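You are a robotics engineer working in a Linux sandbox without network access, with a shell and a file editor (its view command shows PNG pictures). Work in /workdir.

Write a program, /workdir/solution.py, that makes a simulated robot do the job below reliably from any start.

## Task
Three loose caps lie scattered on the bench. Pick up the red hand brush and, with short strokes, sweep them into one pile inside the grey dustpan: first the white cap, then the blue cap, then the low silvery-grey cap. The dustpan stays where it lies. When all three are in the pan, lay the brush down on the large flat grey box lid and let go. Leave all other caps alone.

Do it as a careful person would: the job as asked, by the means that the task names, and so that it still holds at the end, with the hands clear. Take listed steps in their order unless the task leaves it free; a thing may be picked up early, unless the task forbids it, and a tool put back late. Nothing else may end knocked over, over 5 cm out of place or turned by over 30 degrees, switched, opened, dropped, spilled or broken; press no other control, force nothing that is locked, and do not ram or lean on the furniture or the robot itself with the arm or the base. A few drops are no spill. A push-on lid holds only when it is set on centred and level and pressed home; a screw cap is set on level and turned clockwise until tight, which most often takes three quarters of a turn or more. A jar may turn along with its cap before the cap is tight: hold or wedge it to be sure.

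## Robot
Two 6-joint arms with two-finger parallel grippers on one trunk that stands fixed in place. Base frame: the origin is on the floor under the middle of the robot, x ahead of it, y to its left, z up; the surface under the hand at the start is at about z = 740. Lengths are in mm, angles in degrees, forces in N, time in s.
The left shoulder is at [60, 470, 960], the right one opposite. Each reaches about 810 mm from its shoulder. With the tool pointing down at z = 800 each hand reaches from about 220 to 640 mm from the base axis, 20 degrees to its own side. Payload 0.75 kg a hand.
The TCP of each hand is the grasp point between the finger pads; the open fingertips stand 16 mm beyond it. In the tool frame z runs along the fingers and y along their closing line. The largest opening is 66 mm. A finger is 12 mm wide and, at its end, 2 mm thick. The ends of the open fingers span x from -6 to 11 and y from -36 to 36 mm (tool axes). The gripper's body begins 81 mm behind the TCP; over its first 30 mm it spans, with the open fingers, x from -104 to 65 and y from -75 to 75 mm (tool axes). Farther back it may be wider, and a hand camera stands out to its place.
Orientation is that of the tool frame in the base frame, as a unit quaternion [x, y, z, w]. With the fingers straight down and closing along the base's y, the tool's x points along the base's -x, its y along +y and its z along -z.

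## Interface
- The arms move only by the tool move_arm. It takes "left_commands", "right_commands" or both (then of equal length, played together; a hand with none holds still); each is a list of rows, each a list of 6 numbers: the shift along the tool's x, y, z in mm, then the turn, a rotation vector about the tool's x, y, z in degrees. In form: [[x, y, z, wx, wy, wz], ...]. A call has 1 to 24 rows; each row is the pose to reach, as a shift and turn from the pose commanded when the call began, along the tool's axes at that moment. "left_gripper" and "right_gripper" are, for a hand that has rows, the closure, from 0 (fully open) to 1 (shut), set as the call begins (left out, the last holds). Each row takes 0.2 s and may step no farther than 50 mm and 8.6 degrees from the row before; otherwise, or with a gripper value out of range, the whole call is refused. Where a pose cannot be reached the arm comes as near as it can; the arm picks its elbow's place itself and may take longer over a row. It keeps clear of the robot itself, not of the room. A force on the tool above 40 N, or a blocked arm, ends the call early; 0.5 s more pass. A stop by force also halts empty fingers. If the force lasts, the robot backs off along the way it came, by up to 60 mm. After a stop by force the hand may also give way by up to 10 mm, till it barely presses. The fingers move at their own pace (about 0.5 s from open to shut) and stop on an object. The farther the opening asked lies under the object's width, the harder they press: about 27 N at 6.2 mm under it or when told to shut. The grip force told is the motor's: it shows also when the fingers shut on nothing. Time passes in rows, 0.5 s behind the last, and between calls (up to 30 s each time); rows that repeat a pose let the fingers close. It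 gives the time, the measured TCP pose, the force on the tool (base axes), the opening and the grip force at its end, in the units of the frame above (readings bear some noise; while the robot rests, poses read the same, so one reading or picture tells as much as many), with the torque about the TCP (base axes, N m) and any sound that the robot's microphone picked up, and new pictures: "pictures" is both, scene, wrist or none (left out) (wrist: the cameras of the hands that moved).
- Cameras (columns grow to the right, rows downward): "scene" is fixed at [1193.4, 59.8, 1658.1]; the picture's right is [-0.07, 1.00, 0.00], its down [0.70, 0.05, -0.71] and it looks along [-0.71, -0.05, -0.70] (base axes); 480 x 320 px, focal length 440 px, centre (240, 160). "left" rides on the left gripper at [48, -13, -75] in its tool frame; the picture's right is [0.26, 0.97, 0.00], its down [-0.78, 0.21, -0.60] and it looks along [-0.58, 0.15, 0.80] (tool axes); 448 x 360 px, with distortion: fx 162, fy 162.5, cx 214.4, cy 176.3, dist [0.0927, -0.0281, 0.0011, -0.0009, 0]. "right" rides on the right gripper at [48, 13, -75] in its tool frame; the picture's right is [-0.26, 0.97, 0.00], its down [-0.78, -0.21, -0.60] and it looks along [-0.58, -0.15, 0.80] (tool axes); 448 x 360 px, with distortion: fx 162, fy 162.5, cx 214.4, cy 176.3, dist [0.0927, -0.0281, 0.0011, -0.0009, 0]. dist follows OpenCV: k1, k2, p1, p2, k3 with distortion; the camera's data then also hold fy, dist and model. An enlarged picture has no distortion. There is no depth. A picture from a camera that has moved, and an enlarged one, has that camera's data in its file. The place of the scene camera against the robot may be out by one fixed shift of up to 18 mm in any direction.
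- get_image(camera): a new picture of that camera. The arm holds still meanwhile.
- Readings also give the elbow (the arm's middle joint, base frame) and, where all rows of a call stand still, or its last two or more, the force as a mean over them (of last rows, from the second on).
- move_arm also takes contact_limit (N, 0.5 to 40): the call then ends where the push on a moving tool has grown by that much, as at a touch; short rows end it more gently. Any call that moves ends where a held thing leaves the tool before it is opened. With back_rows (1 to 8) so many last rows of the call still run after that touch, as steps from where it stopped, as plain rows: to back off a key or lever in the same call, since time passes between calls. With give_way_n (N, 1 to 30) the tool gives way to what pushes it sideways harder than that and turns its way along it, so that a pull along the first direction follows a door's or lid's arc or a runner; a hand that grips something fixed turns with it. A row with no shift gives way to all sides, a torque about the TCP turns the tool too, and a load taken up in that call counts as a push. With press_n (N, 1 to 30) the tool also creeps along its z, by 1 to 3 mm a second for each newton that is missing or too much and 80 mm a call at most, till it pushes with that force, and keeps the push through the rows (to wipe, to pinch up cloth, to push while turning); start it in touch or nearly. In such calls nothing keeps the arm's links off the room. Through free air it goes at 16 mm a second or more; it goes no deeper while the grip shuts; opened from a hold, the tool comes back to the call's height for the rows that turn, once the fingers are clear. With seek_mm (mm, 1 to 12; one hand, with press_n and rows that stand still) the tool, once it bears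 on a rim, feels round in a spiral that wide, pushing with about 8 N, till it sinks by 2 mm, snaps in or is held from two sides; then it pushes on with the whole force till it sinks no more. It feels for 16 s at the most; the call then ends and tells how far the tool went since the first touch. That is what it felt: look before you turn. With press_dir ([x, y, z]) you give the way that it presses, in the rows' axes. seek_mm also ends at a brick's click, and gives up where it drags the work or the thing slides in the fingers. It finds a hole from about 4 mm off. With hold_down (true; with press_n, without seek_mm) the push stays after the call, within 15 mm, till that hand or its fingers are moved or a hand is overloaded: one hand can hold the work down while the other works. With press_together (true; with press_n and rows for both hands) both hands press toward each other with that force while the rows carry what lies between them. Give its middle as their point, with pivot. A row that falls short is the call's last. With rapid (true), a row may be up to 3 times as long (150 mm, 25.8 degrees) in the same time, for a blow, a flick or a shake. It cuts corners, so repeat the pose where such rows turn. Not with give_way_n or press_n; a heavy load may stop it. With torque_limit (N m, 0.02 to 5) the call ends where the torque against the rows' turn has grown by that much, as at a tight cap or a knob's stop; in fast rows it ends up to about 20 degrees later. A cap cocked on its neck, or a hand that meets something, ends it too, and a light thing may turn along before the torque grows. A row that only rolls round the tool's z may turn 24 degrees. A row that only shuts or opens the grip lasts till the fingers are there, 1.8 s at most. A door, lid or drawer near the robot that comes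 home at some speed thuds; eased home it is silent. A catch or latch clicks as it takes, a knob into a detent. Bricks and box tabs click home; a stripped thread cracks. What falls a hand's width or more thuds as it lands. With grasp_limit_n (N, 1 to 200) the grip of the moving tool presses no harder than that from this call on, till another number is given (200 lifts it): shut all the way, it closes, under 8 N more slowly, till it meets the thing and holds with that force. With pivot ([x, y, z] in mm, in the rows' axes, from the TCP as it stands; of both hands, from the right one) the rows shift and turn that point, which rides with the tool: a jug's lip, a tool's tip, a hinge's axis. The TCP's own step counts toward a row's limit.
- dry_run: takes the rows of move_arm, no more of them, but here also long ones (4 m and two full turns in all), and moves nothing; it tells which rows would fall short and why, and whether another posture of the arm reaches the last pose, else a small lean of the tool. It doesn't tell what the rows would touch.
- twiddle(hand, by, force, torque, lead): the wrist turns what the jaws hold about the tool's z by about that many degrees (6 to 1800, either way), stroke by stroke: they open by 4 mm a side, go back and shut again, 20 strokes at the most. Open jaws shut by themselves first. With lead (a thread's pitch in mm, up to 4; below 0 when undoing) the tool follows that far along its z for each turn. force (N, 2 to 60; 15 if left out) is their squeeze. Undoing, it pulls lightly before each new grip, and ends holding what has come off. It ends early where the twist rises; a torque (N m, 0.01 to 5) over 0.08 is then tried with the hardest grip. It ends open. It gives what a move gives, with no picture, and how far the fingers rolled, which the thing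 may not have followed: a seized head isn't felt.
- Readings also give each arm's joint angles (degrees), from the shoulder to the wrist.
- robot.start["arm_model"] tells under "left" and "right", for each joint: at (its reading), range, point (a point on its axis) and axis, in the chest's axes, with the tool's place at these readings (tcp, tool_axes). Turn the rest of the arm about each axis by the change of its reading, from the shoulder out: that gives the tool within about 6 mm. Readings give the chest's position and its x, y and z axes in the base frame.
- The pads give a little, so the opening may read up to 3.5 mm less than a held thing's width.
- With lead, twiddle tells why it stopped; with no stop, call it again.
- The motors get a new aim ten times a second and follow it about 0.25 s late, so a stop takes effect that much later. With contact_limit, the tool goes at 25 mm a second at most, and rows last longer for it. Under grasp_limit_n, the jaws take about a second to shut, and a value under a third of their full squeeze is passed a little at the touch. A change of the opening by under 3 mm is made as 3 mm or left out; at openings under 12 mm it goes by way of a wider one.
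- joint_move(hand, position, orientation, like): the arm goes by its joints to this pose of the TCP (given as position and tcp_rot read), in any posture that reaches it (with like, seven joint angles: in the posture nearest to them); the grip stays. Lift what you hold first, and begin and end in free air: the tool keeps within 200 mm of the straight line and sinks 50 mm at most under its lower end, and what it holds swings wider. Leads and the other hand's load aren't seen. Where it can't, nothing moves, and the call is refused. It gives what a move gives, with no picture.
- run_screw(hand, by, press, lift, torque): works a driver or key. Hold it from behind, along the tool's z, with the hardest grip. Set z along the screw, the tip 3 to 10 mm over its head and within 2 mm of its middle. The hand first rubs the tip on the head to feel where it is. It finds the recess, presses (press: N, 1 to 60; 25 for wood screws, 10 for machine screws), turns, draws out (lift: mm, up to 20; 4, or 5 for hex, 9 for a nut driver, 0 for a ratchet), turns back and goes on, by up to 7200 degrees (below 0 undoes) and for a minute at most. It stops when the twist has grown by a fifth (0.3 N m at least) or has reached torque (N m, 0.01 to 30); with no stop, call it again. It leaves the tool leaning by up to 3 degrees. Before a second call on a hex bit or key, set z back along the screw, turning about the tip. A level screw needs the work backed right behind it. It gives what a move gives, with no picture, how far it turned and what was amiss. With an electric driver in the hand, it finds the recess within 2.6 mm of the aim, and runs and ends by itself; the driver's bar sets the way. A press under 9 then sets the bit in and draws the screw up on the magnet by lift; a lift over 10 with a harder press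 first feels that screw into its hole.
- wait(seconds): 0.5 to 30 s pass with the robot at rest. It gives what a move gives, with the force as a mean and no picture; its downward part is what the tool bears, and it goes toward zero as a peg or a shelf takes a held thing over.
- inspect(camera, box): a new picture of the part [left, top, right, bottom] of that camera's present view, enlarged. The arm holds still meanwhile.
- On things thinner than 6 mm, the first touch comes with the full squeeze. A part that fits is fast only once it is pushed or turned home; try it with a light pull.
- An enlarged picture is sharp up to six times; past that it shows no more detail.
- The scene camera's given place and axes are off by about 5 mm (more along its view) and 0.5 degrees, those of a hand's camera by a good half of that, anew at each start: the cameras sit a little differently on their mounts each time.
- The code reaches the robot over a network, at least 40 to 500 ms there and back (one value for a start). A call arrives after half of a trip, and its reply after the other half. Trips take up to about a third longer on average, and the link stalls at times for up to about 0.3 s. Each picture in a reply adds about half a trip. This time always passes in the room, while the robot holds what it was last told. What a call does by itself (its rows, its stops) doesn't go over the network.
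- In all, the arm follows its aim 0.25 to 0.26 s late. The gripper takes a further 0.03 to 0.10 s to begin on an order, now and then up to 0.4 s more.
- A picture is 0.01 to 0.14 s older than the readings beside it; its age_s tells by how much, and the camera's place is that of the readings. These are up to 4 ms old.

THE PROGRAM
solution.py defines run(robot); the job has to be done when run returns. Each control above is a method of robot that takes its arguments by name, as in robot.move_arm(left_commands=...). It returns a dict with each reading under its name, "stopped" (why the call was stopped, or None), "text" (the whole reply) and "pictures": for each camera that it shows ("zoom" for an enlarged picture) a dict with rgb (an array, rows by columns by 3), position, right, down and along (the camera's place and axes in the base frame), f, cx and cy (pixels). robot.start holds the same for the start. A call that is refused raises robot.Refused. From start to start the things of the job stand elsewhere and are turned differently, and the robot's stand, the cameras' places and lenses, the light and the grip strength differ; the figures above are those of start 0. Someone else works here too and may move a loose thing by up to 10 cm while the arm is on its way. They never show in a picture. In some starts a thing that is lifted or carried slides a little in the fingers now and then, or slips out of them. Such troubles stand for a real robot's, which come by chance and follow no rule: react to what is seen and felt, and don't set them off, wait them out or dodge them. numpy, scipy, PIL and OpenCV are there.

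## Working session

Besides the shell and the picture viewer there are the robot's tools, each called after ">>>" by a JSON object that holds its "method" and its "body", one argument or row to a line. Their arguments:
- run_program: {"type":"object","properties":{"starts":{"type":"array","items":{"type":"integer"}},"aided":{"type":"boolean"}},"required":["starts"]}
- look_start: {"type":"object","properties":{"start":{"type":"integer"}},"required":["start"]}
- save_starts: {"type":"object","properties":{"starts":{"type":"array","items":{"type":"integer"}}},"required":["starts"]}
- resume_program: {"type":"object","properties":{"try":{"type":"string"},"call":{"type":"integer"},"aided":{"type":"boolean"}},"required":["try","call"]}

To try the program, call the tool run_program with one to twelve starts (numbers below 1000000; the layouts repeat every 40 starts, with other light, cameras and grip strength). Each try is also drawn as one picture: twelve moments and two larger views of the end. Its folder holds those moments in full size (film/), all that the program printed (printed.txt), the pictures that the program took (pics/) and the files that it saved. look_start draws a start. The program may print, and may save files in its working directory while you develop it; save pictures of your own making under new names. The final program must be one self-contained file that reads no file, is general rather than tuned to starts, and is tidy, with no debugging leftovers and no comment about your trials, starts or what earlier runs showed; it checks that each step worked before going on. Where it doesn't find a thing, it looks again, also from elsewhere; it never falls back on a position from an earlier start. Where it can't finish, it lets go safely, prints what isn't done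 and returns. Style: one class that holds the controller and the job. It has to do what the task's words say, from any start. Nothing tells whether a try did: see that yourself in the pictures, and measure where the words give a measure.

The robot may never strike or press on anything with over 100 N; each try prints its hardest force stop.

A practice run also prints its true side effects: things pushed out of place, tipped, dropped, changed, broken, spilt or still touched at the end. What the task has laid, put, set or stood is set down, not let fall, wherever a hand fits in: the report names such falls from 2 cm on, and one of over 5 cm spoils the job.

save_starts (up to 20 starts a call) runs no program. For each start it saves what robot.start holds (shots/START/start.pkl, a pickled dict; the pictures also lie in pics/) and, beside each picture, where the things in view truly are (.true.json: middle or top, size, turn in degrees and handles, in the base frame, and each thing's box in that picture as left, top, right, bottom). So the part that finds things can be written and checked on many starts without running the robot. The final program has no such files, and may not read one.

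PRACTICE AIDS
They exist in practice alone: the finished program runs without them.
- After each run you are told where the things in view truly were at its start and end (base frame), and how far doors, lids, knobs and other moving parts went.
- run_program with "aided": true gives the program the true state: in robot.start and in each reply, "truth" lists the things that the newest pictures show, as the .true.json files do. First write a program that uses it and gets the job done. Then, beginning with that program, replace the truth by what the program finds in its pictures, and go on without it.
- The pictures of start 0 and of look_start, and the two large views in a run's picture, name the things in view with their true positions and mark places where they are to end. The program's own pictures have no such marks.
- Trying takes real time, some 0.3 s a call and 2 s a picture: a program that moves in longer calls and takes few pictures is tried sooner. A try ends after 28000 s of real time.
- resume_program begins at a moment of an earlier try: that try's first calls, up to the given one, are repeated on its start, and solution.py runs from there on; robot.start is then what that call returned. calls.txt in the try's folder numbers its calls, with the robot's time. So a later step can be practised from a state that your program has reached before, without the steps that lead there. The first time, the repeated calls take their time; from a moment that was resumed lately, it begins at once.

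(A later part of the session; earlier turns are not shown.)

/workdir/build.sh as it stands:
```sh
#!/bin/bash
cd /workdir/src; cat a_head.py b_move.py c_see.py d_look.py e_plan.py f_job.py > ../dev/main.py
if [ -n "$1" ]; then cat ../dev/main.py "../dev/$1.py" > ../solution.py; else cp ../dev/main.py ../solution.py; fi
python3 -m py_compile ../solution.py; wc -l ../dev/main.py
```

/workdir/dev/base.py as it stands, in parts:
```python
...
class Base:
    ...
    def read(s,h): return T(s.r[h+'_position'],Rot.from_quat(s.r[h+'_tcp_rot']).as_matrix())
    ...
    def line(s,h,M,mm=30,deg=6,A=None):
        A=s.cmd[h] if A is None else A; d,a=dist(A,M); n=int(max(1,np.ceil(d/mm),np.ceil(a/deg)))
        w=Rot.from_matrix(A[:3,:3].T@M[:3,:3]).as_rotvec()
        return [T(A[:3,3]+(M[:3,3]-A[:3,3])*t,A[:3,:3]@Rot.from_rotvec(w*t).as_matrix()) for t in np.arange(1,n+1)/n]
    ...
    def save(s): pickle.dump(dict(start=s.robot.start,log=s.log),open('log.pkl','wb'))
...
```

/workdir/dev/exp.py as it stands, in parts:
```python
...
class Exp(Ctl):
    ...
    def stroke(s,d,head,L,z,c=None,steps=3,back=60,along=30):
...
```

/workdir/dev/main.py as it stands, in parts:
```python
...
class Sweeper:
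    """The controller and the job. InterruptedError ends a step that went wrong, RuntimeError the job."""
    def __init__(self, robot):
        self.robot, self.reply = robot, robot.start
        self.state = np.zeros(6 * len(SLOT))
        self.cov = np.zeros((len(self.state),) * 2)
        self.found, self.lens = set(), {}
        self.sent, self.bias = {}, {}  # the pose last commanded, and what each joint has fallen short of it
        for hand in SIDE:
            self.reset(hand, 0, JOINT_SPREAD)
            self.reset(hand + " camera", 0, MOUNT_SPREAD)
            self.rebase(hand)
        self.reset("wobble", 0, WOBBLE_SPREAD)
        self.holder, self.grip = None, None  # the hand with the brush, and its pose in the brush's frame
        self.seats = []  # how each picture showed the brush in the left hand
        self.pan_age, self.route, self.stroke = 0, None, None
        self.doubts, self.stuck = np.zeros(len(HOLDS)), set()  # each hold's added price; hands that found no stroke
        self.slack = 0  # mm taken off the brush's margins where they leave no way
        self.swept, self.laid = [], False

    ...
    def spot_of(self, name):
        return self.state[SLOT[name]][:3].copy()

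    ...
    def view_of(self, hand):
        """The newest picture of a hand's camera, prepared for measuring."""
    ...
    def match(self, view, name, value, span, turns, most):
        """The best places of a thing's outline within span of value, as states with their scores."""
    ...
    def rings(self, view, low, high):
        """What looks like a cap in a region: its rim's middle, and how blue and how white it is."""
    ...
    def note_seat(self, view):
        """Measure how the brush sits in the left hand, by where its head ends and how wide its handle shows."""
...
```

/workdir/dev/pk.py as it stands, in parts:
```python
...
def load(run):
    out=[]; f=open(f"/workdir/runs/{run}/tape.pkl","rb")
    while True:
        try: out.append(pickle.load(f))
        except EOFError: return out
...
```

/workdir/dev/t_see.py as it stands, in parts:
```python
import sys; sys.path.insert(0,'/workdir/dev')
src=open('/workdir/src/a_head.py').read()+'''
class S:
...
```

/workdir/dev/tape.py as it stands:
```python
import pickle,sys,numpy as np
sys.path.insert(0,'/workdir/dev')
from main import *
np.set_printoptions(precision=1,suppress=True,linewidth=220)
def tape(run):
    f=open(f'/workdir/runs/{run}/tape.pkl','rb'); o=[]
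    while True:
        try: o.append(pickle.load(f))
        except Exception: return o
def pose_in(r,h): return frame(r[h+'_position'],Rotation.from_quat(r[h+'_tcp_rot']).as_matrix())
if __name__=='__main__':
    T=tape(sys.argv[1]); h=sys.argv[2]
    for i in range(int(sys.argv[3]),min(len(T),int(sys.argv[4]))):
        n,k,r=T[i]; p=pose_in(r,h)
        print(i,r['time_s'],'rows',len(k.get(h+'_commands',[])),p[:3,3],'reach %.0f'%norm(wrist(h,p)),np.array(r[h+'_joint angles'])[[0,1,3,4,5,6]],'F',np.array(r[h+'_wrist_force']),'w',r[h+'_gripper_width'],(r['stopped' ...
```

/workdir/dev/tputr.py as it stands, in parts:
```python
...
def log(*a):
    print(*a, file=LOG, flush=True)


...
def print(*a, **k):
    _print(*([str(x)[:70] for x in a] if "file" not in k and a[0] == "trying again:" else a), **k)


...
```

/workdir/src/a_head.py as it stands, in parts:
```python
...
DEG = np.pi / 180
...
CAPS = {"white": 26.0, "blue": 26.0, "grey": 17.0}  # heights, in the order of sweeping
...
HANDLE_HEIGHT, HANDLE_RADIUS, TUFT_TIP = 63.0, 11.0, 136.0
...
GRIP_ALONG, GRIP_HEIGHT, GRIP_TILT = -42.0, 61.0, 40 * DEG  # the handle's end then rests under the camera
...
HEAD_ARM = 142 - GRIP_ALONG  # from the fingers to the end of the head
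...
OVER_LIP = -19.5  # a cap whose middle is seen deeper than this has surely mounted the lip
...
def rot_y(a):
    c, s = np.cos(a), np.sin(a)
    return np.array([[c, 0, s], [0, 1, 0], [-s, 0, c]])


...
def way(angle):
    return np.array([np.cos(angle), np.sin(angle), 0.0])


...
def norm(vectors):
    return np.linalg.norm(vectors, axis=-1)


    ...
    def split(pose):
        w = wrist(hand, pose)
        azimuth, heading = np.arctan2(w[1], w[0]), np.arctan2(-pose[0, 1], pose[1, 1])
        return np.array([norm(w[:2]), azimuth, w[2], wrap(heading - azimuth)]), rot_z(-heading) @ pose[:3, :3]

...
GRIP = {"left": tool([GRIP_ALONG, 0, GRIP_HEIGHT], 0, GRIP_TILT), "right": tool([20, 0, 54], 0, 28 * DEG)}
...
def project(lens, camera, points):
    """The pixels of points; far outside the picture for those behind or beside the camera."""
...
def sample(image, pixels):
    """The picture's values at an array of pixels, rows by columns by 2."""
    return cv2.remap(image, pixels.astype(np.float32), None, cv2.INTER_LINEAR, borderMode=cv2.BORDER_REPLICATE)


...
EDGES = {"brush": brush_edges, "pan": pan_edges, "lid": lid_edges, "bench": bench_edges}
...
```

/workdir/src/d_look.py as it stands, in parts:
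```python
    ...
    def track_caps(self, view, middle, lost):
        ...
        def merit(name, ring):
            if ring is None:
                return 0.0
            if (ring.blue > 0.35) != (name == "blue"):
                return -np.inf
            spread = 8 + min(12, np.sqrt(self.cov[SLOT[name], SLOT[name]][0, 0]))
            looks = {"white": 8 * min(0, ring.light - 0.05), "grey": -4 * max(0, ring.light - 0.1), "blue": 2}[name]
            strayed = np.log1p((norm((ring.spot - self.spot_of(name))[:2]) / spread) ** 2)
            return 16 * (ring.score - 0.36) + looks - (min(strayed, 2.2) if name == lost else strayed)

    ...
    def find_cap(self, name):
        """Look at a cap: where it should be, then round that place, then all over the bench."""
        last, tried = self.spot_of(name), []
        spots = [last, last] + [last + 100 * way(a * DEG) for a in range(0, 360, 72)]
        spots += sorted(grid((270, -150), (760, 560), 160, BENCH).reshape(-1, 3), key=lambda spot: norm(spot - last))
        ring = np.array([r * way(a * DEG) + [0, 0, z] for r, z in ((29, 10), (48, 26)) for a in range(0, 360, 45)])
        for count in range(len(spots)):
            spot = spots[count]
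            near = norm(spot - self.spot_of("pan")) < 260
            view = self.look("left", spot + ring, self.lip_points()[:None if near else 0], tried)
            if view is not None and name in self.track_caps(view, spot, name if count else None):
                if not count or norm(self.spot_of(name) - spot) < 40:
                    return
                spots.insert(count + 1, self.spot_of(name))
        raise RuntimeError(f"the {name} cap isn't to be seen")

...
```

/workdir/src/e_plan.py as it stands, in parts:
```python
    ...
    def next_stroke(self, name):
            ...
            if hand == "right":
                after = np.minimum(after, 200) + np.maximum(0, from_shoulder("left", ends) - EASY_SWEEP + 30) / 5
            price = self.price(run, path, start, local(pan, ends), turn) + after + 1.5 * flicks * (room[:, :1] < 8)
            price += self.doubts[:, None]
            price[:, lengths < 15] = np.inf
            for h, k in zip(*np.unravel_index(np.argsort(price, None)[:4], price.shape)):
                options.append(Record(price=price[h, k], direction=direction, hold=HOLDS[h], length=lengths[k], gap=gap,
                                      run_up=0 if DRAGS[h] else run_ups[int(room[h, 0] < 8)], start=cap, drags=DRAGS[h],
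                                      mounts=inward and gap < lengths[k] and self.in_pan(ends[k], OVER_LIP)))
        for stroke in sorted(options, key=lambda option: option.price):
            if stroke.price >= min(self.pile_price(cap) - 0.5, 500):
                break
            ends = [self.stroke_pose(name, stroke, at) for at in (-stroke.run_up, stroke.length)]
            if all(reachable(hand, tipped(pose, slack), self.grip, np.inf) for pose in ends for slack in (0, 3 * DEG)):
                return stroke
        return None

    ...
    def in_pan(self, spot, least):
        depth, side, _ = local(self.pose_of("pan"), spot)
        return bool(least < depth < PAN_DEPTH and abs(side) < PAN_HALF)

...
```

View /workdir/pics/z.png

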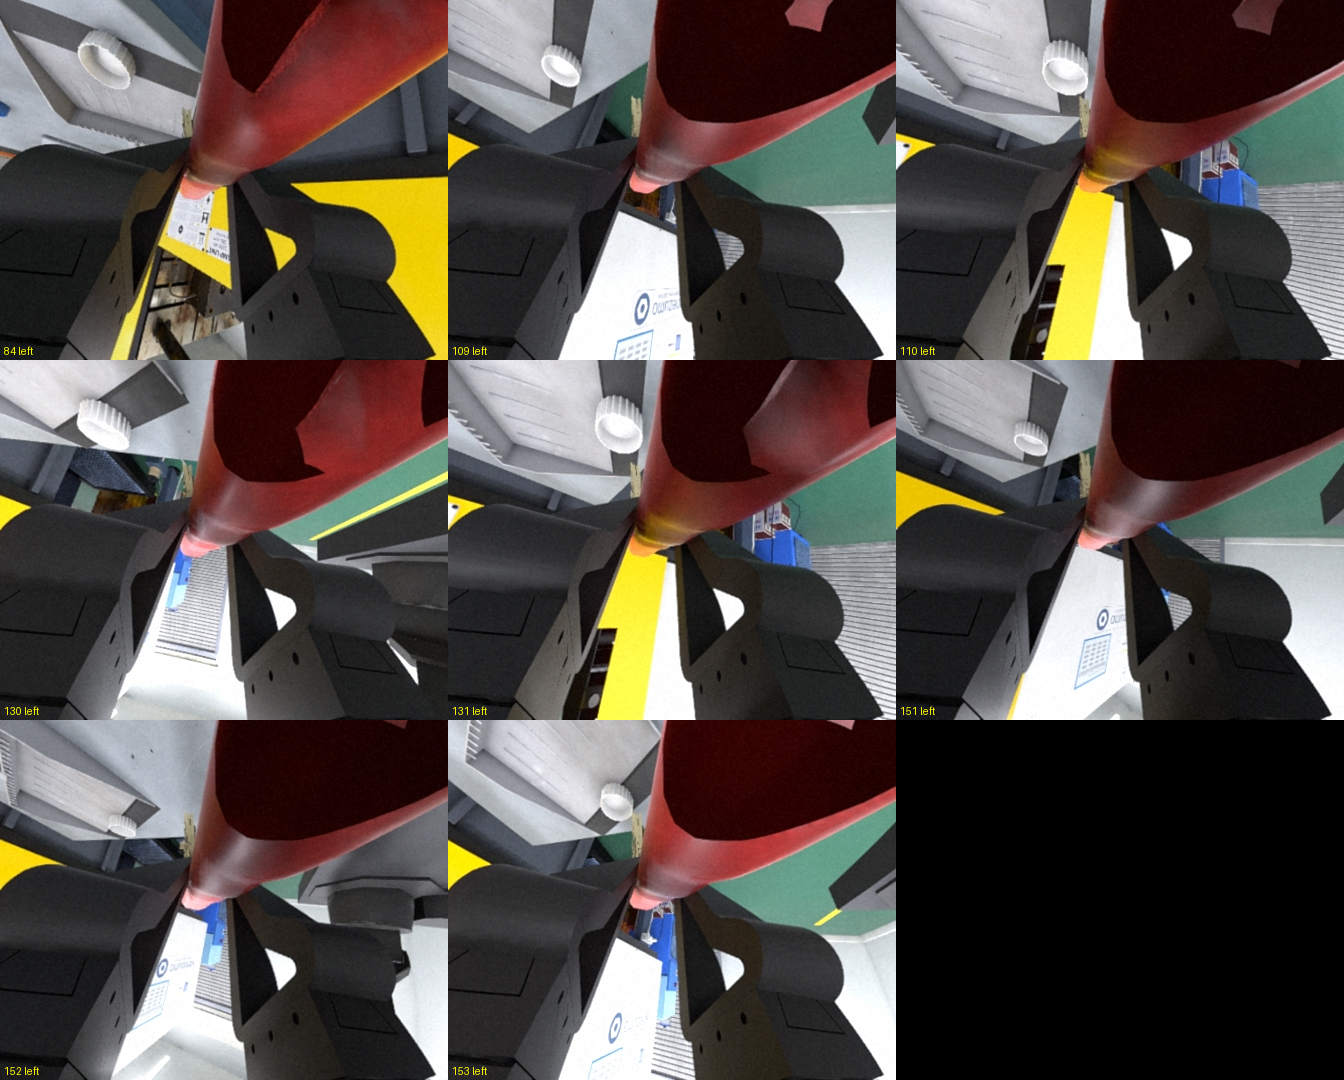

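```bash
cd /workdir; cat > dev/rp.py <<'E'
import sys; sys.path.insert(0,'/workdir/dev')
from tape import *
def at(T,i):
    s=Sweeper(Record(start=T[0][2])); r=T[i][2]; s.reply=r; s.holder=r['holder']; s.grip=GRIP.get(s.holder)
    nxt=T[min(i+1,len(T)-1)][2]; s.state=nxt['state'].copy(); s.found=set(EDGES)|set(CAPS)
    return s
if __name__=='__main__':
    T=tape(sys.argv[1])
    for i in map(int,sys.argv[2:]):
        if not T[i][2].get('pictures'): print(i,'none'); continue
        s=at(T,i); v=s.view_of('left'); s.note_seat(v)
        print(i,'seat',np.array(s.seats[-1])/[DEG,1] if s.seats else None,[(r.spot.round(),round(float(r.score),2),round(float(r.light),2)) for r in s.rings(v,np.array([450,100]),np.array([790,440]))])
E
OMP_NUM_THREADS=1 python3 dev/rp.py 076_start504 81 82 84 85 86 87 108 109 110 111 130 131 151 152 153 154 155 156 158 159 160 161; python3 dev/tape.py 076_start504 left 82 90
```

```text
81 seat [-0.8  0.5] [(array([557., 298., 767.]), 0.61, 0.47)]
82 seat [-0.8  0.5] []
84 seat [-1.2  0.5] [(array([621., 272., 758.]), 0.6, -0.15)]
85 none
86 seat [18.8 18.5] []
87 none
108 seat [2.5 3.5] [(array([631., 289., 767.]), 0.42, 0.27)]
109 seat [-6.2 -4.5] [(array([625., 282., 767.]), 0.64, 0.11)]
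110 seat [14.2 13.5] []
111 none
130 seat [0.2 0.5] [(array([630., 287., 767.]), 0.46, 0.23)]
131 seat [12.5 12.5] []
151 seat [4.2 4.5] [(array([636., 277., 767.]), 0.55, 0.14)]
152 seat [4.2 4.5] []
153 seat [3.5 3.5] []
154 seat [3.  3.5] []
155 seat [5.2 5.5] [(array([638., 267., 758.]), 0.49, 0.04)]
156 seat [5.  5.5] [(array([632., 266., 758.]), 0.64, -0.04)]
158 seat [5.5 5.5] []
159 seat [3.5 3.5] [(array([649., 272., 758.]), 0.46, 0.09)]
160 seat [4.  4.5] [(array([638., 276., 767.]), 0.46, 0.15)]
161 seat [4.8 4.5] []
82 250.6 rows 23 [537.1 469.7 917.6] reach 512 [ -14.7   34.2   75.9   37.6   85.1 -138. ] F [-22.5  -6.3  -3. ] w 21.6 
83 254.6 rows 15 [614.8 438.1 815.3] reach 570 [  -9.7   58.1   51.1   39.    83.  -133.9] F [33.5  5.1 -9.8] w 21.6 
84 258.0 rows 13 [686.4 458.  907.5] reach 582 [-10.3  53.1  43.3  40.3  73.4 -78.4] F [-34.1  -6.4  -2.9] w 21.6 
85 264.5 rows 24 [613.6 323.8 917.4] reach 468 [15.5 25.3 90.  -4.4 28.1  9.5] F [22.3 -6.3 -4.8] w 21.6 
86 266.4 rows 5 [502.9 288.3 913.9] reach 428 [ 34.2  18.2 101.4 -40.6  49.   84.4] F [ 17.1 -10.5  -6.8] w 21.6 
87 269.4 rows 10 [339.4  88.4 927.2] reach 567 [ 62.2  44.4  52.7 -21.2 107.7 135.3] F [-12.5  25.3  -5.6] w 21.6 
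88 271.1 rows 5 [341.6  81.6 867.3] reach 562 [ 62.3  49.4  54.9 -20.6 101.  138.4] F [ 3.1 -5.8  3.3] w 21.6 
89 272.5 rows 3 [341.1  81.8 866.1] reach 562 [ 62.3  49.5  55.  -20.5 100.9 138.4] F [ 0.1 -0.8  2.6] w 21.8 
```

```bash
cd /workdir; ls dev; cat dev/held.py; du -sh runs; df -h /workdir | tail -1; ls runs/*/tape.pkl | wc -l; ls runs/*/tape.pkl | cut -d/ -f2 | cut -d_ -f1 | uniq -c | tr '\n' ' '
```

```text
__pycache__
base.py
bench.py
camerr.py
cases
collect.py
common.py
cover.py
cover2.py
creep.py
cs.py
ctl.py
dbg.py
dragx.py
dx.py
ed.py
errmodel.py
exp.py
f.sh
far.py
fexp.py
gap.py
gexp.py
gexp_body.py
grab.py
held.py
hexp.py
hist.py
hp.py
hyst.py
hyst2.py
inhand.py
jexp.py
kicks.py
l10.py
lay.py
lg.sh
lip.py
lipstat.py
main.py
mock.py
mont.py
offline.py
offline2.py
offvar.py
panmoves.py
pexp.py
pexp_body.py
pk.py
plan.py
plantest.py
planviz.py
plat.py
prof.pkl
puts.py
replay.py
rgrip.py
rp.py
rput.py
rput2.py
rput3.py
rput4.py
rroll.py
seat.pkl
seat.py
seat2.py
seat3.py
seat4.py
seat5.py
seat6.py
seat7.py
seatdata.py
see.py
short.py
slides.pkl
slides.py
slides2.py
slides3.py
slides4.py
slides5.py
slides6.py
slides7.py
slip.py
stops.py
t1.py
t2.py
t3.py
t_bias.py
t_cap.py
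t_f2.py
t_f3.py
t_f4.py
t_f5.py
t_f6.py
t_fl.py
t_force.py
t_lean.py
t_marg.py
t_marg2.py
t_plan2.py
t_reach.py
t_rest.py
t_see.py
t_spot.py
t_st.py
t_tip.py
t_x.py
tape.py
tdrop.py
texp.py
tnear.py
tops.py
tput.py
tputr.py
truecam.py
views.py
xg.py
"""For a plain run: per picture, the share of red in the left camera (held or not), time, camera place."""
import sys, glob, json, numpy as np
from PIL import Image
run = sys.argv[1]
out = []
for f in sorted(glob.glob(f"/workdir/runs/{run}/pics/*_left.png") + glob.glob(f"/workdir/runs/{run}/pics/*_right.png"), key=lambda f: int(f.split("/")[-1].split("_")[0])):
    a = np.asarray(Image.open(f).convert("RGB")).astype(float) + 15
    red = (np.log(a[..., 0]) - np.log(a[..., 1:].max(-1))) > 0.35
    j = json.load(open(f[:-4] + ".json"))
    out.append(f"{f.split('/')[-1][:-4].replace('_left','L').replace('_right','R')}:{int(100*red[:170].mean())}")
print(" ".join(out))
11G	runs
/dev/vda        252G   14G   68G  17% /
194
      2 028       4 029       2 030       1 031       1 032       3 033       2 034       4 035       8 036       3 037       2 038      12 039       3 040       3 041       2 042       2 043       3 044       3 045       3 046       2 047       2 048       3 050      12 051       1 052      12 053       3 054       4 055      12 056       4 057       8 058       4 059       4 060       6 061       4 062      12 063       6 064       8 065       5 067       1 073       3 074       3 075      12 076 
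```

```bash
cd /workdir; cat > dev/slopedata.py <<'E'
import sys,glob; sys.path.insert(0,'/workdir/dev')
from tape import *
out=[]
for d in sorted(glob.glob('/workdir/runs/0[67]*/tape.pkl')):
    run=d.split('/')[-2]
    if run[:3] not in ('063','065','066','067','076','064','062'): continue
    T=tape(run)
    if len(T)<5 or 'left' not in (T[0][2].get('pictures') or {}): continue
    s=Sweeper(Record(start=T[0][2])); seg=0
    for i,(n,k,r) in enumerate(T[1:],1):
        if r.get('holder')!='left' or k.get('left_gripper') is not None: seg+=1
        if r.get('holder')!='left' or 'left' not in (r.get('pictures') or {}) or not 18<r['left_gripper_width']<24: continue
        s.reply=r; s.holder='left'; s.grip=GRIP['left']; view=s.view_of('left')
        lens, camera, middle = view.lens, GRIP["left"] @ view.lens.mount, np.array([GRIP_ALONG, 0, HANDLE_HEIGHT])
        slopes = np.arange(24, -40, -0.25) * DEG
        ends = middle + [[rot_y(slope) @ [HEAD_ARM, side, -0.5] for slope in slopes] for side in range(-12, 13, 4)]
        cast = np.median((view.colour - view.grey[..., None])[(view.free > 0) & (view.red < 0.1)], 0)
        px=project(lens, camera, ends); c=sample(view.colour, px)
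        out.append(dict(run=run,i=i,seg=seg,c=c,cast=cast,px=px[3,::16],crop=r['pictures']['left']['rgb'][140:240,150:260].copy()))
    print(run,len(out),flush=True)
pickle.dump(out,open('/workdir/dev/slope.pkl','wb'))
E
OMP_NUM_THREADS=1 timeout 560 python3 dev/slopedata.py | tail -2
```

```text
076_start510 3144
076_start511 3156
```

```bash
cd /workdir; cat > dev/slope2.py <<'E'
import pickle,numpy as np,sys
from PIL import Image, ImageDraw
D=pickle.load(open('/workdir/dev/slope.pkl','rb')); slopes=np.arange(24,-40,-0.25)
def old(d):
    red,green,blue=np.moveaxis(d['c']-d['cast'],-1,0)
    pink=np.median(red-green-0.2*np.maximum(0,green-blue),0)
    return slopes[np.clip(pink-0.12,-0.1,0.03).cumsum().argmax()]
def outliers(f,tol=4):
    v=np.array([f(d) for d in D]); o=[]
    for j,d in enumerate(D):
        nb=[k for k in range(max(0,j-3),min(len(D),j+4)) if k!=j and D[k]['run']==d['run'] and D[k]['seg']==d['seg']]
        bef=[v[k] for k in nb if k<j]; aft=[v[k] for k in nb if k>j]
        if not bef: continue
        ref=[np.median(bef)]+([np.median(aft)] if aft else [])
        if v[j]>max(ref)+tol or v[j]<min(ref)-tol: o.append((j,v[j],ref))
    return v,o
def show(o,v):
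    o=o[:48]; im=Image.new('RGB',(165*8,165*((len(o)+7)//8)))
    for n,(j,val,ref) in enumerate(o):
        d=D[j]; t=Image.fromarray(d['crop']).resize((165,150)); dr=ImageDraw.Draw(t)
        k=(24-val)/4; p=[np.interp(k,np.arange(16),d['px'][:,a]) for a in (0,1)]; x,y=(p[0]-150)*1.5,(p[1]-140)*1.5
        dr.line([x-8,y,x+8,y],fill='cyan'); im.paste(t,(165*(n%8),165*(n//8)))
        ImageDraw.Draw(im).text((165*(n%8),165*(n//8)+151),f"{d['run'][1:3]}/{d['run'][9:]}:{d['i']} {val:.0f} v "+'/'.join('%.0f'%r for r in ref),fill='white')
    im.save('/workdir/pics/z.png')
if __name__=='__main__':
    v,o=outliers(old); print(len(D),len(o),sum(val>max(ref) for _,val,ref in o)); show(sorted(o,key=lambda x:-abs(x[1]-np.mean(x[2]))),v)
E
python3 dev/slope2.py
```

```text
3156 216 157
```

View /workdir/pics/z.png

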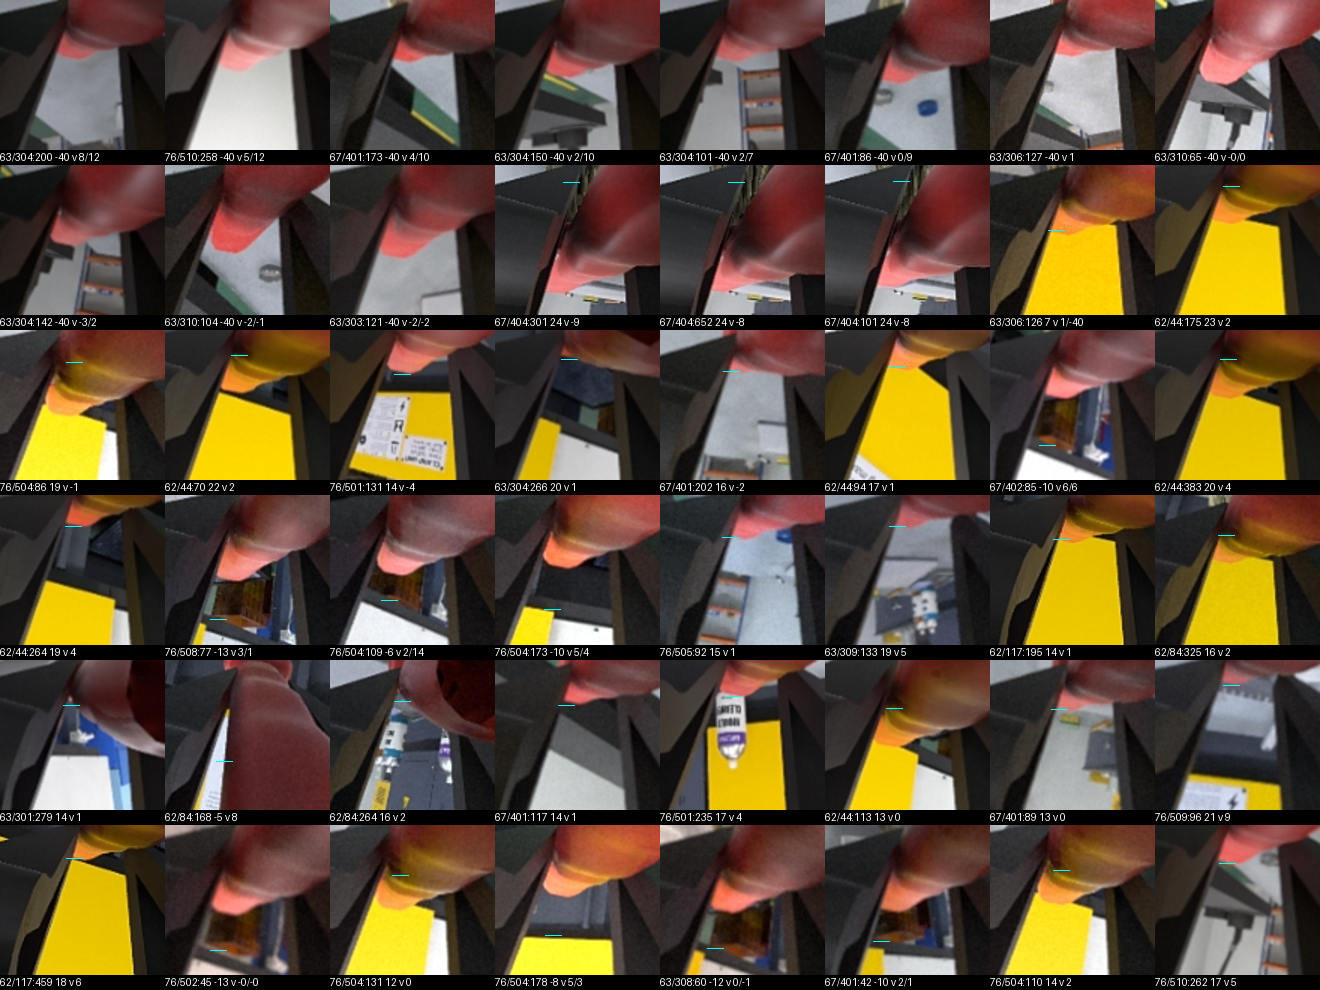

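```bash
cd /workdir; cat > dev/slope3.py <<'E'
from slope2 import *
runs={}
for d in D: runs.setdefault(d['run'],[]).append(d['cast']); d['runcast']=np.median(runs[d['run']],0)
def mk(a,b,th,lo,hi,key='runcast',bright=0):
    def f(d):
        c=d['c']-d[key]; red,green,blue=np.moveaxis(c,-1,0)
        pink=np.median(red-green-a*np.maximum(0,green-blue-b),0)
        e=np.clip(pink-th,-lo,hi)
        if bright: e=np.where(e>0,e*np.clip((np.median(red,0)-bright)/0.6,0.15,1),e)
        return slopes[e.cumsum().argmax()]
    return f
def transient(f):
    v,o=outliers(f); t=[x for x in o if len(x[2])==2]
    return v,o,sum(val>max(r) for _,val,r in t),sum(val<min(r) for _,val,r in t),sum(val>max(r) for _,val,r in o)
if __name__=='__main__':
    print('old',transient(old)[2:])
    for p in [(0.2,0,.12,.1,.03),(0.2,0.8,.12,.1,.03),(0.3,1.0,.12,.1,.03),(0.3,1.0,.16,.1,.03),(0.3,1.2,.16,.1,.03),(0.2,1.0,.16,.1,.03),(0.2,1.0,.2,.1,.03),(0.2,1.0,.16,.1,.05),(0.1,0.,.12,.1,.03),(0.1,0.,.15,.1,.03),(0.1,0.,.12,.1,.05),(0.13,0.,.12,.1,.05),(0.2,0.6,.14,.1,.03),(0.2,0.6,.16,.1,.03)]:
        print(p,transient(mk(*p))[2:],transient(mk(*p,bright=4.4))[2:])
E
cd dev; OMP_NUM_THREADS=1 python3 slope3.py
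```

```text
old (np.int64(12), np.int64(40), np.int64(157))
(0.2, 0, 0.12, 0.1, 0.03) (np.int64(9), np.int64(26), np.int64(151)) (np.int64(7), np.int64(24), np.int64(149))
(0.2, 0.8, 0.12, 0.1, 0.03) (np.int64(10), np.int64(33), np.int64(149)) (np.int64(10), np.int64(29), np.int64(149))
(0.3, 1.0, 0.12, 0.1, 0.03) (np.int64(9), np.int64(35), np.int64(149)) (np.int64(10), np.int64(31), np.int64(149))
(0.3, 1.0, 0.16, 0.1, 0.03) (np.int64(12), np.int64(27), np.int64(153)) (np.int64(12), np.int64(24), np.int64(153))
(0.3, 1.2, 0.16, 0.1, 0.03) (np.int64(11), np.int64(28), np.int64(152)) (np.int64(11), np.int64(26), np.int64(152))
(0.2, 1.0, 0.16, 0.1, 0.03) (np.int64(11), np.int64(26), np.int64(152)) (np.int64(11), np.int64(24), np.int64(152))
(0.2, 1.0, 0.2, 0.1, 0.03) (np.int64(20), np.int64(22), np.int64(161)) (np.int64(21), np.int64(22), np.int64(162))
(0.2, 1.0, 0.16, 0.1, 0.05) (np.int64(11), np.int64(30), np.int64(149)) (np.int64(11), np.int64(25), np.int64(152))
(0.1, 0.0, 0.12, 0.1, 0.03) (np.int64(8), np.int64(29), np.int64(149)) (np.int64(8), np.int64(27), np.int64(149))
(0.1, 0.0, 0.15, 0.1, 0.03) (np.int64(11), np.int64(25), np.int64(151)) (np.int64(11), np.int64(25), np.int64(151))
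(0.1, 0.0, 0.12, 0.1, 0.05) (np.int64(8), np.int64(33), np.int64(146)) (np.int64(8), np.int64(28), np.int64(148))
(0.13, 0.0, 0.12, 0.1, 0.05) (np.int64(9), np.int64(35), np.int64(147)) (np.int64(9), np.int64(28), np.int64(149))
(0.2, 0.6, 0.14, 0.1, 0.03) (np.int64(11), np.int64(30), np.int64(151)) (np.int64(11), np.int64(27), np.int64(151))
(0.2, 0.6, 0.16, 0.1, 0.03) (np.int64(12), np.int64(26), np.int64(153)) (np.int64(12), np.int64(23), np.int64(153))
```

```bash
cd /workdir; cat > dev/slope4.py <<'E'
from slope3 import *
lab=[('062_start44',175),('062_start44',70),('062_start44',383),('062_start44',113),('076_start504',86),('076_start504',131),('076_start504',110),('062_start84',325)]
J=[next(j for j,d in enumerate(D) if (d['run'],d['i'])==l) for l in lab]
np.set_printoptions(precision=2,suppress=True,linewidth=250)
for j in J[:6:2]+[J[7]]:
    c=np.median(D[j]['c']-D[j]['runcast'],0)[:130:8]; print(D[j]['run'],D[j]['i'],D[j]['cast'],D[j]['runcast']);print(' s',slopes[:130:8]); print(' R',c[:,0]); print(' RG',c[:,0]-c[:,1]); print(' GB',c[:,1]-c[:,2])
for p in [(0.2,0,.12,.1,.03),(0.2,0.8,.12,.1,.03),(0.3,1.0,.12,.1,.03),(0.3,1.0,.16,.1,.03),(0.1,0.,.12,.1,.03),(0.1,0.,.12,.1,.05),(0.13,0.,.12,.1,.05),(0.2,0.6,.14,.1,.03)]:
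    print(p,[mk(*p)(D[j]).item() for j in J])
E
cd dev; OMP_NUM_THREADS=1 python3 slope4.py
```

```text
062_start44 175 [-0.02 -0.    0.02] [-0.03 -0.    0.03]
 s [24. 22. 20. 18. 16. 14. 12. 10.  8.  6.  4.  2.  0. -2. -4. -6. -8.]
 R [4.18 4.74 4.87 5.06 5.42 5.57 5.62 5.61 5.58 5.59 5.59 5.59 5.59 5.6  5.6  5.6  5.61]
 RG [0.53 0.31 0.42 0.42 0.39 0.48 0.51 0.31 0.19 0.19 0.19 0.19 0.19 0.19 0.19 0.19 0.19]
 GB [0.62 1.43 1.62 1.5  1.16 1.03 0.92 1.65 2.7  2.7  2.7  2.72 2.72 2.71 2.72 2.73 2.73]
062_start44 383 [-0.02  0.    0.02] [-0.03 -0.    0.03]
 s [24. 22. 20. 18. 16. 14. 12. 10.  8.  6.  4.  2.  0. -2. -4. -6. -8.]
 R [4.06 3.9  4.35 4.81 4.94 5.18 5.4  5.54 5.56 5.54 5.53 5.53 5.53 5.54 5.54 5.54 5.54]
 RG [0.58 0.55 0.37 0.29 0.41 0.45 0.44 0.55 0.51 0.21 0.19 0.19 0.19 0.19 0.19 0.19 0.18]
 GB [0.4  0.33 1.12 1.49 1.69 1.32 1.19 1.11 1.12 2.26 2.64 2.63 2.67 2.65 2.66 2.67 2.65]
076_start504 86 [-0.01 -0.01  0.02] [-0.03 -0.    0.04]
 s [24. 22. 20. 18. 16. 14. 12. 10.  8.  6.  4.  2.  0. -2. -4. -6. -8.]
 R [4.77 4.8  4.95 4.9  4.87 4.8  4.75 5.11 5.35 5.47 5.63 5.63 5.63 5.63 5.63 5.63 5.63]
 RG [0.76 0.62 0.45 0.39 0.39 0.4  0.38 0.32 0.38 0.48 0.4  0.37 0.14 0.08 0.08 0.08 0.08]
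 GB [0.48 0.73 1.1  1.32 1.32 1.32 1.37 1.58 1.28 0.93 0.85 0.77 1.44 1.88 1.83 1.79 1.72]
062_start84 325 [-0.05 -0.    0.05] [-0.05 -0.    0.06]
 s [24. 22. 20. 18. 16. 14. 12. 10.  8.  6.  4.  2.  0. -2. -4. -6. -8.]
 R [4.64 4.42 4.22 4.05 4.44 4.91 5.15 5.45 5.58 5.55 5.53 5.54 5.54 5.55 5.55 5.55 5.55]
 RG [0.66 0.61 0.55 0.48 0.38 0.31 0.4  0.4  0.48 0.22 0.19 0.18 0.18 0.18 0.19 0.18 0.18]
 GB [0.14 0.18 0.23 0.31 0.85 1.38 1.43 1.29 1.03 2.18 2.67 2.63 2.62 2.62 2.68 2.66 2.68]
(0.2, 0, 0.12, 0.1, 0.03) [22.75, 21.25, 20.0, 0.75, 12.25, 12.25, 14.25, 15.75]
(0.2, 0.8, 0.12, 0.1, 0.03) [10.0, 7.75, 7.0, 0.25, 0.5, 0.75, 2.75, 6.75]
(0.3, 1.0, 0.12, 0.1, 0.03) [10.25, 7.5, 7.0, 0.25, 0.5, 0.75, 2.75, 6.75]
(0.3, 1.0, 0.16, 0.1, 0.03) [10.25, 7.75, 7.0, 0.5, 0.5, 0.75, 2.75, 7.0]
(0.1, 0.0, 0.12, 0.1, 0.03) [10.0, 7.75, 6.75, 0.25, 0.75, 1.0, 2.75, 6.75]
(0.1, 0.0, 0.12, 0.1, 0.05) [10.0, 7.75, 6.75, 0.25, 0.75, 1.0, 2.75, 6.75]
(0.13, 0.0, 0.12, 0.1, 0.05) [10.25, 8.0, 7.0, 0.5, 0.75, 1.0, 3.0, 7.0]
(0.2, 0.6, 0.14, 0.1, 0.03) [10.25, 8.0, 7.0, 0.5, 0.75, 1.0, 3.0, 7.0]
```

```bash
cd /workdir; cp -r src src_076; python3 - <<'E'
def sub(p,a,b):
    s=open(p).read(); assert s.count(a)==1,(p,a,s.count(a)); open(p,'w').write(s.replace(a,b))
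sub('src/d_look.py','''        cast = np.median((view.colour - view.grey[..., None])[(view.free > 0) & (view.red < 0.1)], 0)
        red, green, blue = np.moveaxis(sample(view.colour, project(lens, camera, ends)) - cast, -1, 0)
        pink = np.median(red - green - 0.2 * np.maximum(0, green - blue), 0)
''','''        self.casts.append(np.median((view.colour - view.grey[..., None])[(view.free > 0) & (view.red < 0.1)], 0))
        colour = sample(view.colour, project(lens, camera, ends)) - np.median(self.casts, 0)
        red, green, blue = np.moveaxis(colour, -1, 0)
        pink = np.median(red - green - 0.11 * np.maximum(0, green - blue), 0)
''')
sub('src/a_head.py','''        self.seats = []  # how each picture showed the brush in the left hand
''','''        self.seats, self.casts = [], []  # how each picture showed the brush in the left hand, and its colour cast
''')
sub('src/d_look.py','''            return 16 * (ring.score''','''            if self.stroke and self.stroke.name == name:  # the brush may have left it behind
                track = np.linspace(self.stroke.start, self.spot_of(name), 9)
                strayed = min(strayed, 0.8 + np.log1p((norm((ring.spot - track)[:, :2]).min() / spread) ** 2))
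            return 16 * (ring.score''')
sub('src/d_look.py','''        """Look at a cap: where it should be, then round that place, then all over the bench."""
        last, tried = self.spot_of(name), []
        spots = [last, last] + [last + 100 * way(a * DEG) for a in range(0, 360, 72)]
''','''        """Look at a cap: where it should be, where it was, then round that place, then all over the bench."""
        last, tried = self.spot_of(name), []
        spots = [last] * 2 + [self.stroke.start if self.stroke else last] * 2
        spots += [last + 100 * way(a * DEG) for a in range(0, 360, 72)]
''')
sub('src/e_plan.py','''                                      mounts=inward and gap < lengths[k] and self.in_pan(ends[k], OVER_LIP)))''','''                                      mounts=inward and gap < lengths[k] and self.in_pan(ends[k], OVER_LIP), name=name))''')
E
./build.sh dbg; awk 'length>120' src/*.py; grep -c "" runs/076_start501/log.txt; grep "next_stroke\|put \|raised\|STOP" runs/076_start501/log.txt | cut -c1-150 | awk '{print}' | head -90
```

```text
1758 ../dev/main.py
293
[23 76s] put brush[400 -60]/0/r0/z0
[34 112s] next_stroke white at [ 253.9 -356.9] dir 101 turn 105 L 90.0 hold [  1.  60.   3. -14.]  price 17.9
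[37 126s] next_stroke white at [ 227.6 -274.7] dir 176 turn -180 L 80.0 hold [ -1.  60.   3. -14.]  price 16.4
[49 157s] put brush[560  60]/-90/r0/z0
[59 189s] next_stroke white at [ 139.7 -262.8] dir 131 turn 135 L 105.0 hold [ 1. 60.  3.  0.]  price 14.8
[73 224s] put brush[460 120]/45/r0/z0
[80 244s] next_stroke white at [  66.  -199.8] dir 169 turn 173 L 40.0 hold [  1.  92.   3. -14.]  price 13.6
[83 255s] next_stroke white at [  26.9 -193.3] dir 154 turn 158 L 90.0 hold [  1. 120.  25.  14.]  price 12.4
[87 270s] next_stroke white at [ -52.6 -162.5] dir 101 turn 105 L 120.0 hold [ -1. 120.  25.   0.]  price 9.9
[100 303s] put brush[440 200]/-75/r0/z0
[108 325s] next_stroke white at [-76.3 -44.5] dir 19 turn 22 L 40.0 hold [ -1.  60.   3. -28.]  price 6.4
[122 358s] put brush[440 120]/60/r0/z0
[142 408s] put brush[460 200]/-60/r0/z0
[149 427s] next_stroke white at [-81.2 -56.6] dir 26 turn 30 L 45.0 hold [ -1. 120.  25. -14.]  price 7.3
[153 442s] next_stroke white at [-51.5 -36.1] dir -11 turn -7 L 65.0 hold [ 1. 92.  3.  0.] MOUNT gap 23 price 5.9
[168 478s] put brush[440 200]/-75/r0/z0
[176 501s] next_stroke white at [-21.9 -44.4] dir -10 turn -7 L 30.0 hold [ 1. 60.  3.  0.] MOUNT gap -7 price 6.5
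[180 512s] next_stroke white at [-20.9 -43.2] dir -3 turn 0 L 45.0 hold [  1. 116.   3. -14.] MOUNT gap -8 price 6.8
[184 522s] next_stroke white at [-17.6 -43.9] dir 19 turn 22 L 120.0 hold [ -1.  25.   3. -14.]  price 3.7
[188 538s] next_stroke white at [85.9  1.9] dir -3 turn 0 L 60.0 hold [ 1. 60.  3. 14.]  price 1.6
[201 570s] put brush[440 220]/-75/r0/z0
[209 593s] next_stroke white at [85.7  0.6] dir -3 turn 0 L 60.0 hold [ 1. 60.  3. 14.]  price 1.6
[223 629s] put brush[460 220]/0/r0/z0
[230 646s] next_stroke white at [140.3   7.3] stays
[231 652s] next_stroke blue at [ -34.8 -400.3] dir 5 turn 7 L 115.0 hold [  1.  25.   3. -28.]  price 18.6
[234 666s] next_stroke blue at [  70.6 -384. ] dir 65 turn 68 L 80.0 hold [ 1. 25.  3. 14.]  price 16.6
[246 692s] put brush[400 -60]/0/r0/z0
[265 736s] put brush[520 140]/45/r0/z0
[272 753s] next_stroke blue at [  67.2 -396.7] dir 80 turn 82 L 120.0 hold [ 1. 25.  3. 14.]  price 16.8
[285 785s] put brush[420  60]/-15/r0/z0
[293 806s] next_stroke blue at [  77.7 -279.3] dir 110 turn 112 L 75.0 hold [ 1. 25.  3.  0.]  price 14.8
[296 818s] next_stroke blue at [  51.5 -212.6] dir 155 turn 158 L 120.0 hold [  1. 120.  25.   0.]  price 13.5
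[299 831s] next_stroke blue at [ -55.8 -159.9] dir 102 turn 105 L 120.0 hold [ -1. 120.  25.   0.]  price 9.7
[302 846s] next_stroke blue at [-84.4 -42.4] dir -10 turn -7 L 45.0 hold [  1.  92.   3. -14.]  price 6.7
[305 857s] next_stroke blue at [-48.7 -47.4] dir -10 turn -7 L 70.0 hold [ 1. 92.  3.  0.] MOUNT gap 20 price 5.7
[319 887s] put brush[460 180]/-75/r0/z0
[327 910s] next_stroke blue at [-18.5 -54.8] dir 5 turn 7 L 120.0 hold [  1. 116.   3. -14.]  price 3.2
[330 922s] next_stroke blue at [ 96.1 -44.7] dir -3 turn 0 L 20.0 hold [ 1. 92.  3.  0.]  price 1.2
[333 933s] next_stroke blue at [114.6 -45.1] stays
[334 940s] next_stroke grey at [ -22.5 -282.5] dir 102 turn 105 L 120.0 hold [-1. 25.  3.  0.]  price 12.4
[349 982s] put brush[440 120]/-135/r0/z0
[356 999s] next_stroke grey at [ -45.4 -169.9] dir 102 turn 105 L 120.0 hold [ -1. 120.  25.   0.]  price 10.8
[370 1032s] put brush[440 160]/-150/r0/z0
[378 1056s] next_stroke grey at [-77.  -50.9] dir 20 turn 23 L 40.0 hold [ -1.  60.   3. -28.]  price 7.1
[382 1072s] next_stroke grey at [-56.4 -60.6] dir 12 turn 15 L 15.0 hold [ -1.  60.   3. -14.]  price 8.3
[394 1096s] put brush[360 120]/75/r0/z0
[402 1118s] next_stroke grey at [-56.5 -61.2] dir 12 turn 15 L 15.0 hold [ -1.  60.   3. -14.]  price 8.3
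[405 1128s] next_stroke grey at [-50.  -57.4] dir -10 turn -7 L 40.0 hold [ 1. 60.  3.  0.] MOUNT gap 21 price 7.5
[420 1164s] put brush[360 240]/-75/r0/z0
[427 1183s] next_stroke grey at [-13.3 -52. ] dir 19 turn 23 L 110.0 hold [  1.  92.   3. -28.]  price 2.7
[430 1194s] next_stroke grey at [77.8 -3.1] dir -41 turn -38 L 20.0 hold [-1. 92.  3.  0.]  price 1.1
[445 1232s] put brush[360 120]/75/r0/z0
[452 1250s] next_stroke grey at [ 91.5 -18.3] stays
[463 1278s] put brush[400 -20]/0/r0/z0
[483 1332s] put brush[ 524 -320]/103/r0/z18Traceback (most recent call last):
  File "<stdin>", line 11, in <module>
  File "<stdin>", line 2, in sub
AssertionError: ('src/a_head.py', '        self.seats = []  # how each picture showed the brush in the left hand\n', 0)
```

```bash
cd /workdir; python3 - <<'E'
import glob
def sub(a,b):
    ps=[p for p in glob.glob('src/*.py') if a in open(p).read()]; assert len(ps)==1,(a,ps)
    s=open(ps[0]).read(); assert s.count(a)==1; open(ps[0],'w').write(s.replace(a,b))
sub('''        self.seats = []  # how each picture showed the brush in the left hand
''','''        self.seats, self.casts = [], []  # how each picture showed the brush in the left hand, and its colour cast
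''')
sub('''            return 16 * (ring.score''','''            if self.stroke and self.stroke.name == name:  # the brush may have left it behind
                track = np.linspace(self.stroke.start, self.spot_of(name), 9)
                strayed = min(strayed, 0.8 + np.log1p((norm((ring.spot - track)[:, :2]).min() / spread) ** 2))
            return 16 * (ring.score''')
sub('''        """Look at a cap: where it should be, then round that place, then all over the bench."""
        last, tried = self.spot_of(name), []
        spots = [last, last] + [last + 100 * way(a * DEG) for a in range(0, 360, 72)]
''','''        """Look at a cap: where it should be, where it was, then round that place, then all over the bench."""
        last, tried = self.spot_of(name), []
        spots = [last] * 2 + [self.stroke.start if self.stroke else last] * 2
        spots += [last + 100 * way(a * DEG) for a in range(0, 360, 72)]
''')
sub('''self.in_pan(ends[k], OVER_LIP)))''','''self.in_pan(ends[k], OVER_LIP), name=name))''')
E
./build.sh dbg; awk 'length>120' src/*.py; diff -r src src_076 | head -60
```

```text
1762 ../dev/main.py
diff -r src/b_move.py src_076/b_move.py
18c18
<         self.seats, self.casts = [], []  # how each picture showed the brush in the left hand, and its colour cast
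---
>         self.seats = []  # how each picture showed the brush in the left hand
diff -r src/d_look.py src_076/d_look.py
27,29d26
<             if self.stroke and self.stroke.name == name:  # the brush may have left it behind
<                 track = np.linspace(self.stroke.start, self.spot_of(name), 9)
<                 strayed = min(strayed, 0.8 + np.log1p((norm((ring.spot - track)[:, :2]).min() / spread) ** 2))
145,148c142,144
<         self.casts.append(np.median((view.colour - view.grey[..., None])[(view.free > 0) & (view.red < 0.1)], 0))
<         colour = sample(view.colour, project(lens, camera, ends)) - np.median(self.casts, 0)
<         red, green, blue = np.moveaxis(colour, -1, 0)
<         pink = np.median(red - green - 0.11 * np.maximum(0, green - blue), 0)
---
>         cast = np.median((view.colour - view.grey[..., None])[(view.free > 0) & (view.red < 0.1)], 0)
>         red, green, blue = np.moveaxis(sample(view.colour, project(lens, camera, ends)) - cast, -1, 0)
>         pink = np.median(red - green - 0.2 * np.maximum(0, green - blue), 0)
186c182
<         """Look at a cap: where it should be, where it was, then round that place, then all over the bench."""
---
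>         """Look at a cap: where it should be, then round that place, then all over the bench."""
188,189c184
<         spots = [last] * 2 + [self.stroke.start if self.stroke else last] * 2
<         spots += [last + 100 * way(a * DEG) for a in range(0, 360, 72)]
---
>         spots = [last, last] + [last + 100 * way(a * DEG) for a in range(0, 360, 72)]
diff -r src/e_plan.py src_076/e_plan.py
173c173
<                                       mounts=inward and gap < lengths[k] and self.in_pan(ends[k], OVER_LIP), name=name))
---
>                                       mounts=inward and gap < lengths[k] and self.in_pan(ends[k], OVER_LIP)))
```

```bash
cd /workdir; cat > dev/phantom.py <<'E'
import re,glob
from rp import *
n=0
for d in sorted(glob.glob('/workdir/runs/076*')+glob.glob('/workdir/runs/066*')):
    run=d.split('/')[-1]
    try: L=open(d+'/log.txt').read().splitlines(); T=tape(run)
    except FileNotFoundError: continue
    prev=None; looks=[]; stroked=False
    for l in L:
        m=re.match(r'\[(\d+) \d+s\] (\w+) ?(.*)',l)
        if not m: continue
        i,k,rest=int(m[1]),m[2],m[3]
        if k=='track_caps': looks.append(i)
        if k=='sweep_stroke': stroked=True
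        if k=='find_cap' and 'raised' not in rest:
            mm=re.match(r'(\w+)\[\s*(-?\d+)\s+(-?\d+)\]',rest); name=mm[1]; p=np.array([int(mm[2]),int(mm[3])])
            if prev and prev[0]==name and stroked:
                for j in looks:
                    s=at(T,j); v=s.view_of('left'); n+=1; track=np.linspace(prev[1],p,9)
                    for r in s.rings(v,p-170,p+170):
                        near=min(norm(r.spot[:2]-q) for q in [p]+[s.spot_of(c)[:2] for c in CAPS if c!=name])
                        if near>22 and norm(track-r.spot[:2]).min()<40: print(run,j,name,len(looks),'phantom %.2f light %.2f blue %.2f off %.0f track %.0f'%(r.score,r.light,r.blue,near,norm(track-r.spot[:2]).min()))
                if len(looks)>1: print(run,looks,name,'needed',len(looks))
            prev=name,p; looks=[]; stroked=False
print(n)
E
cd dev; OMP_NUM_THREADS=1 timeout 570 python3 phantom.py
```

```text
076_start500 [85, 86] grey needed 2
076_start502 [41, 42] white needed 2
076_start502 [59, 60] white needed 2
076_start504 [108, 109] white needed 2
076_start505 [62, 63, 64, 65, 66, 77, 78, 79] white needed 8
076_start506 [80, 81] white needed 2
076_start510 [472, 473, 474, 475] grey needed 4
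272
```

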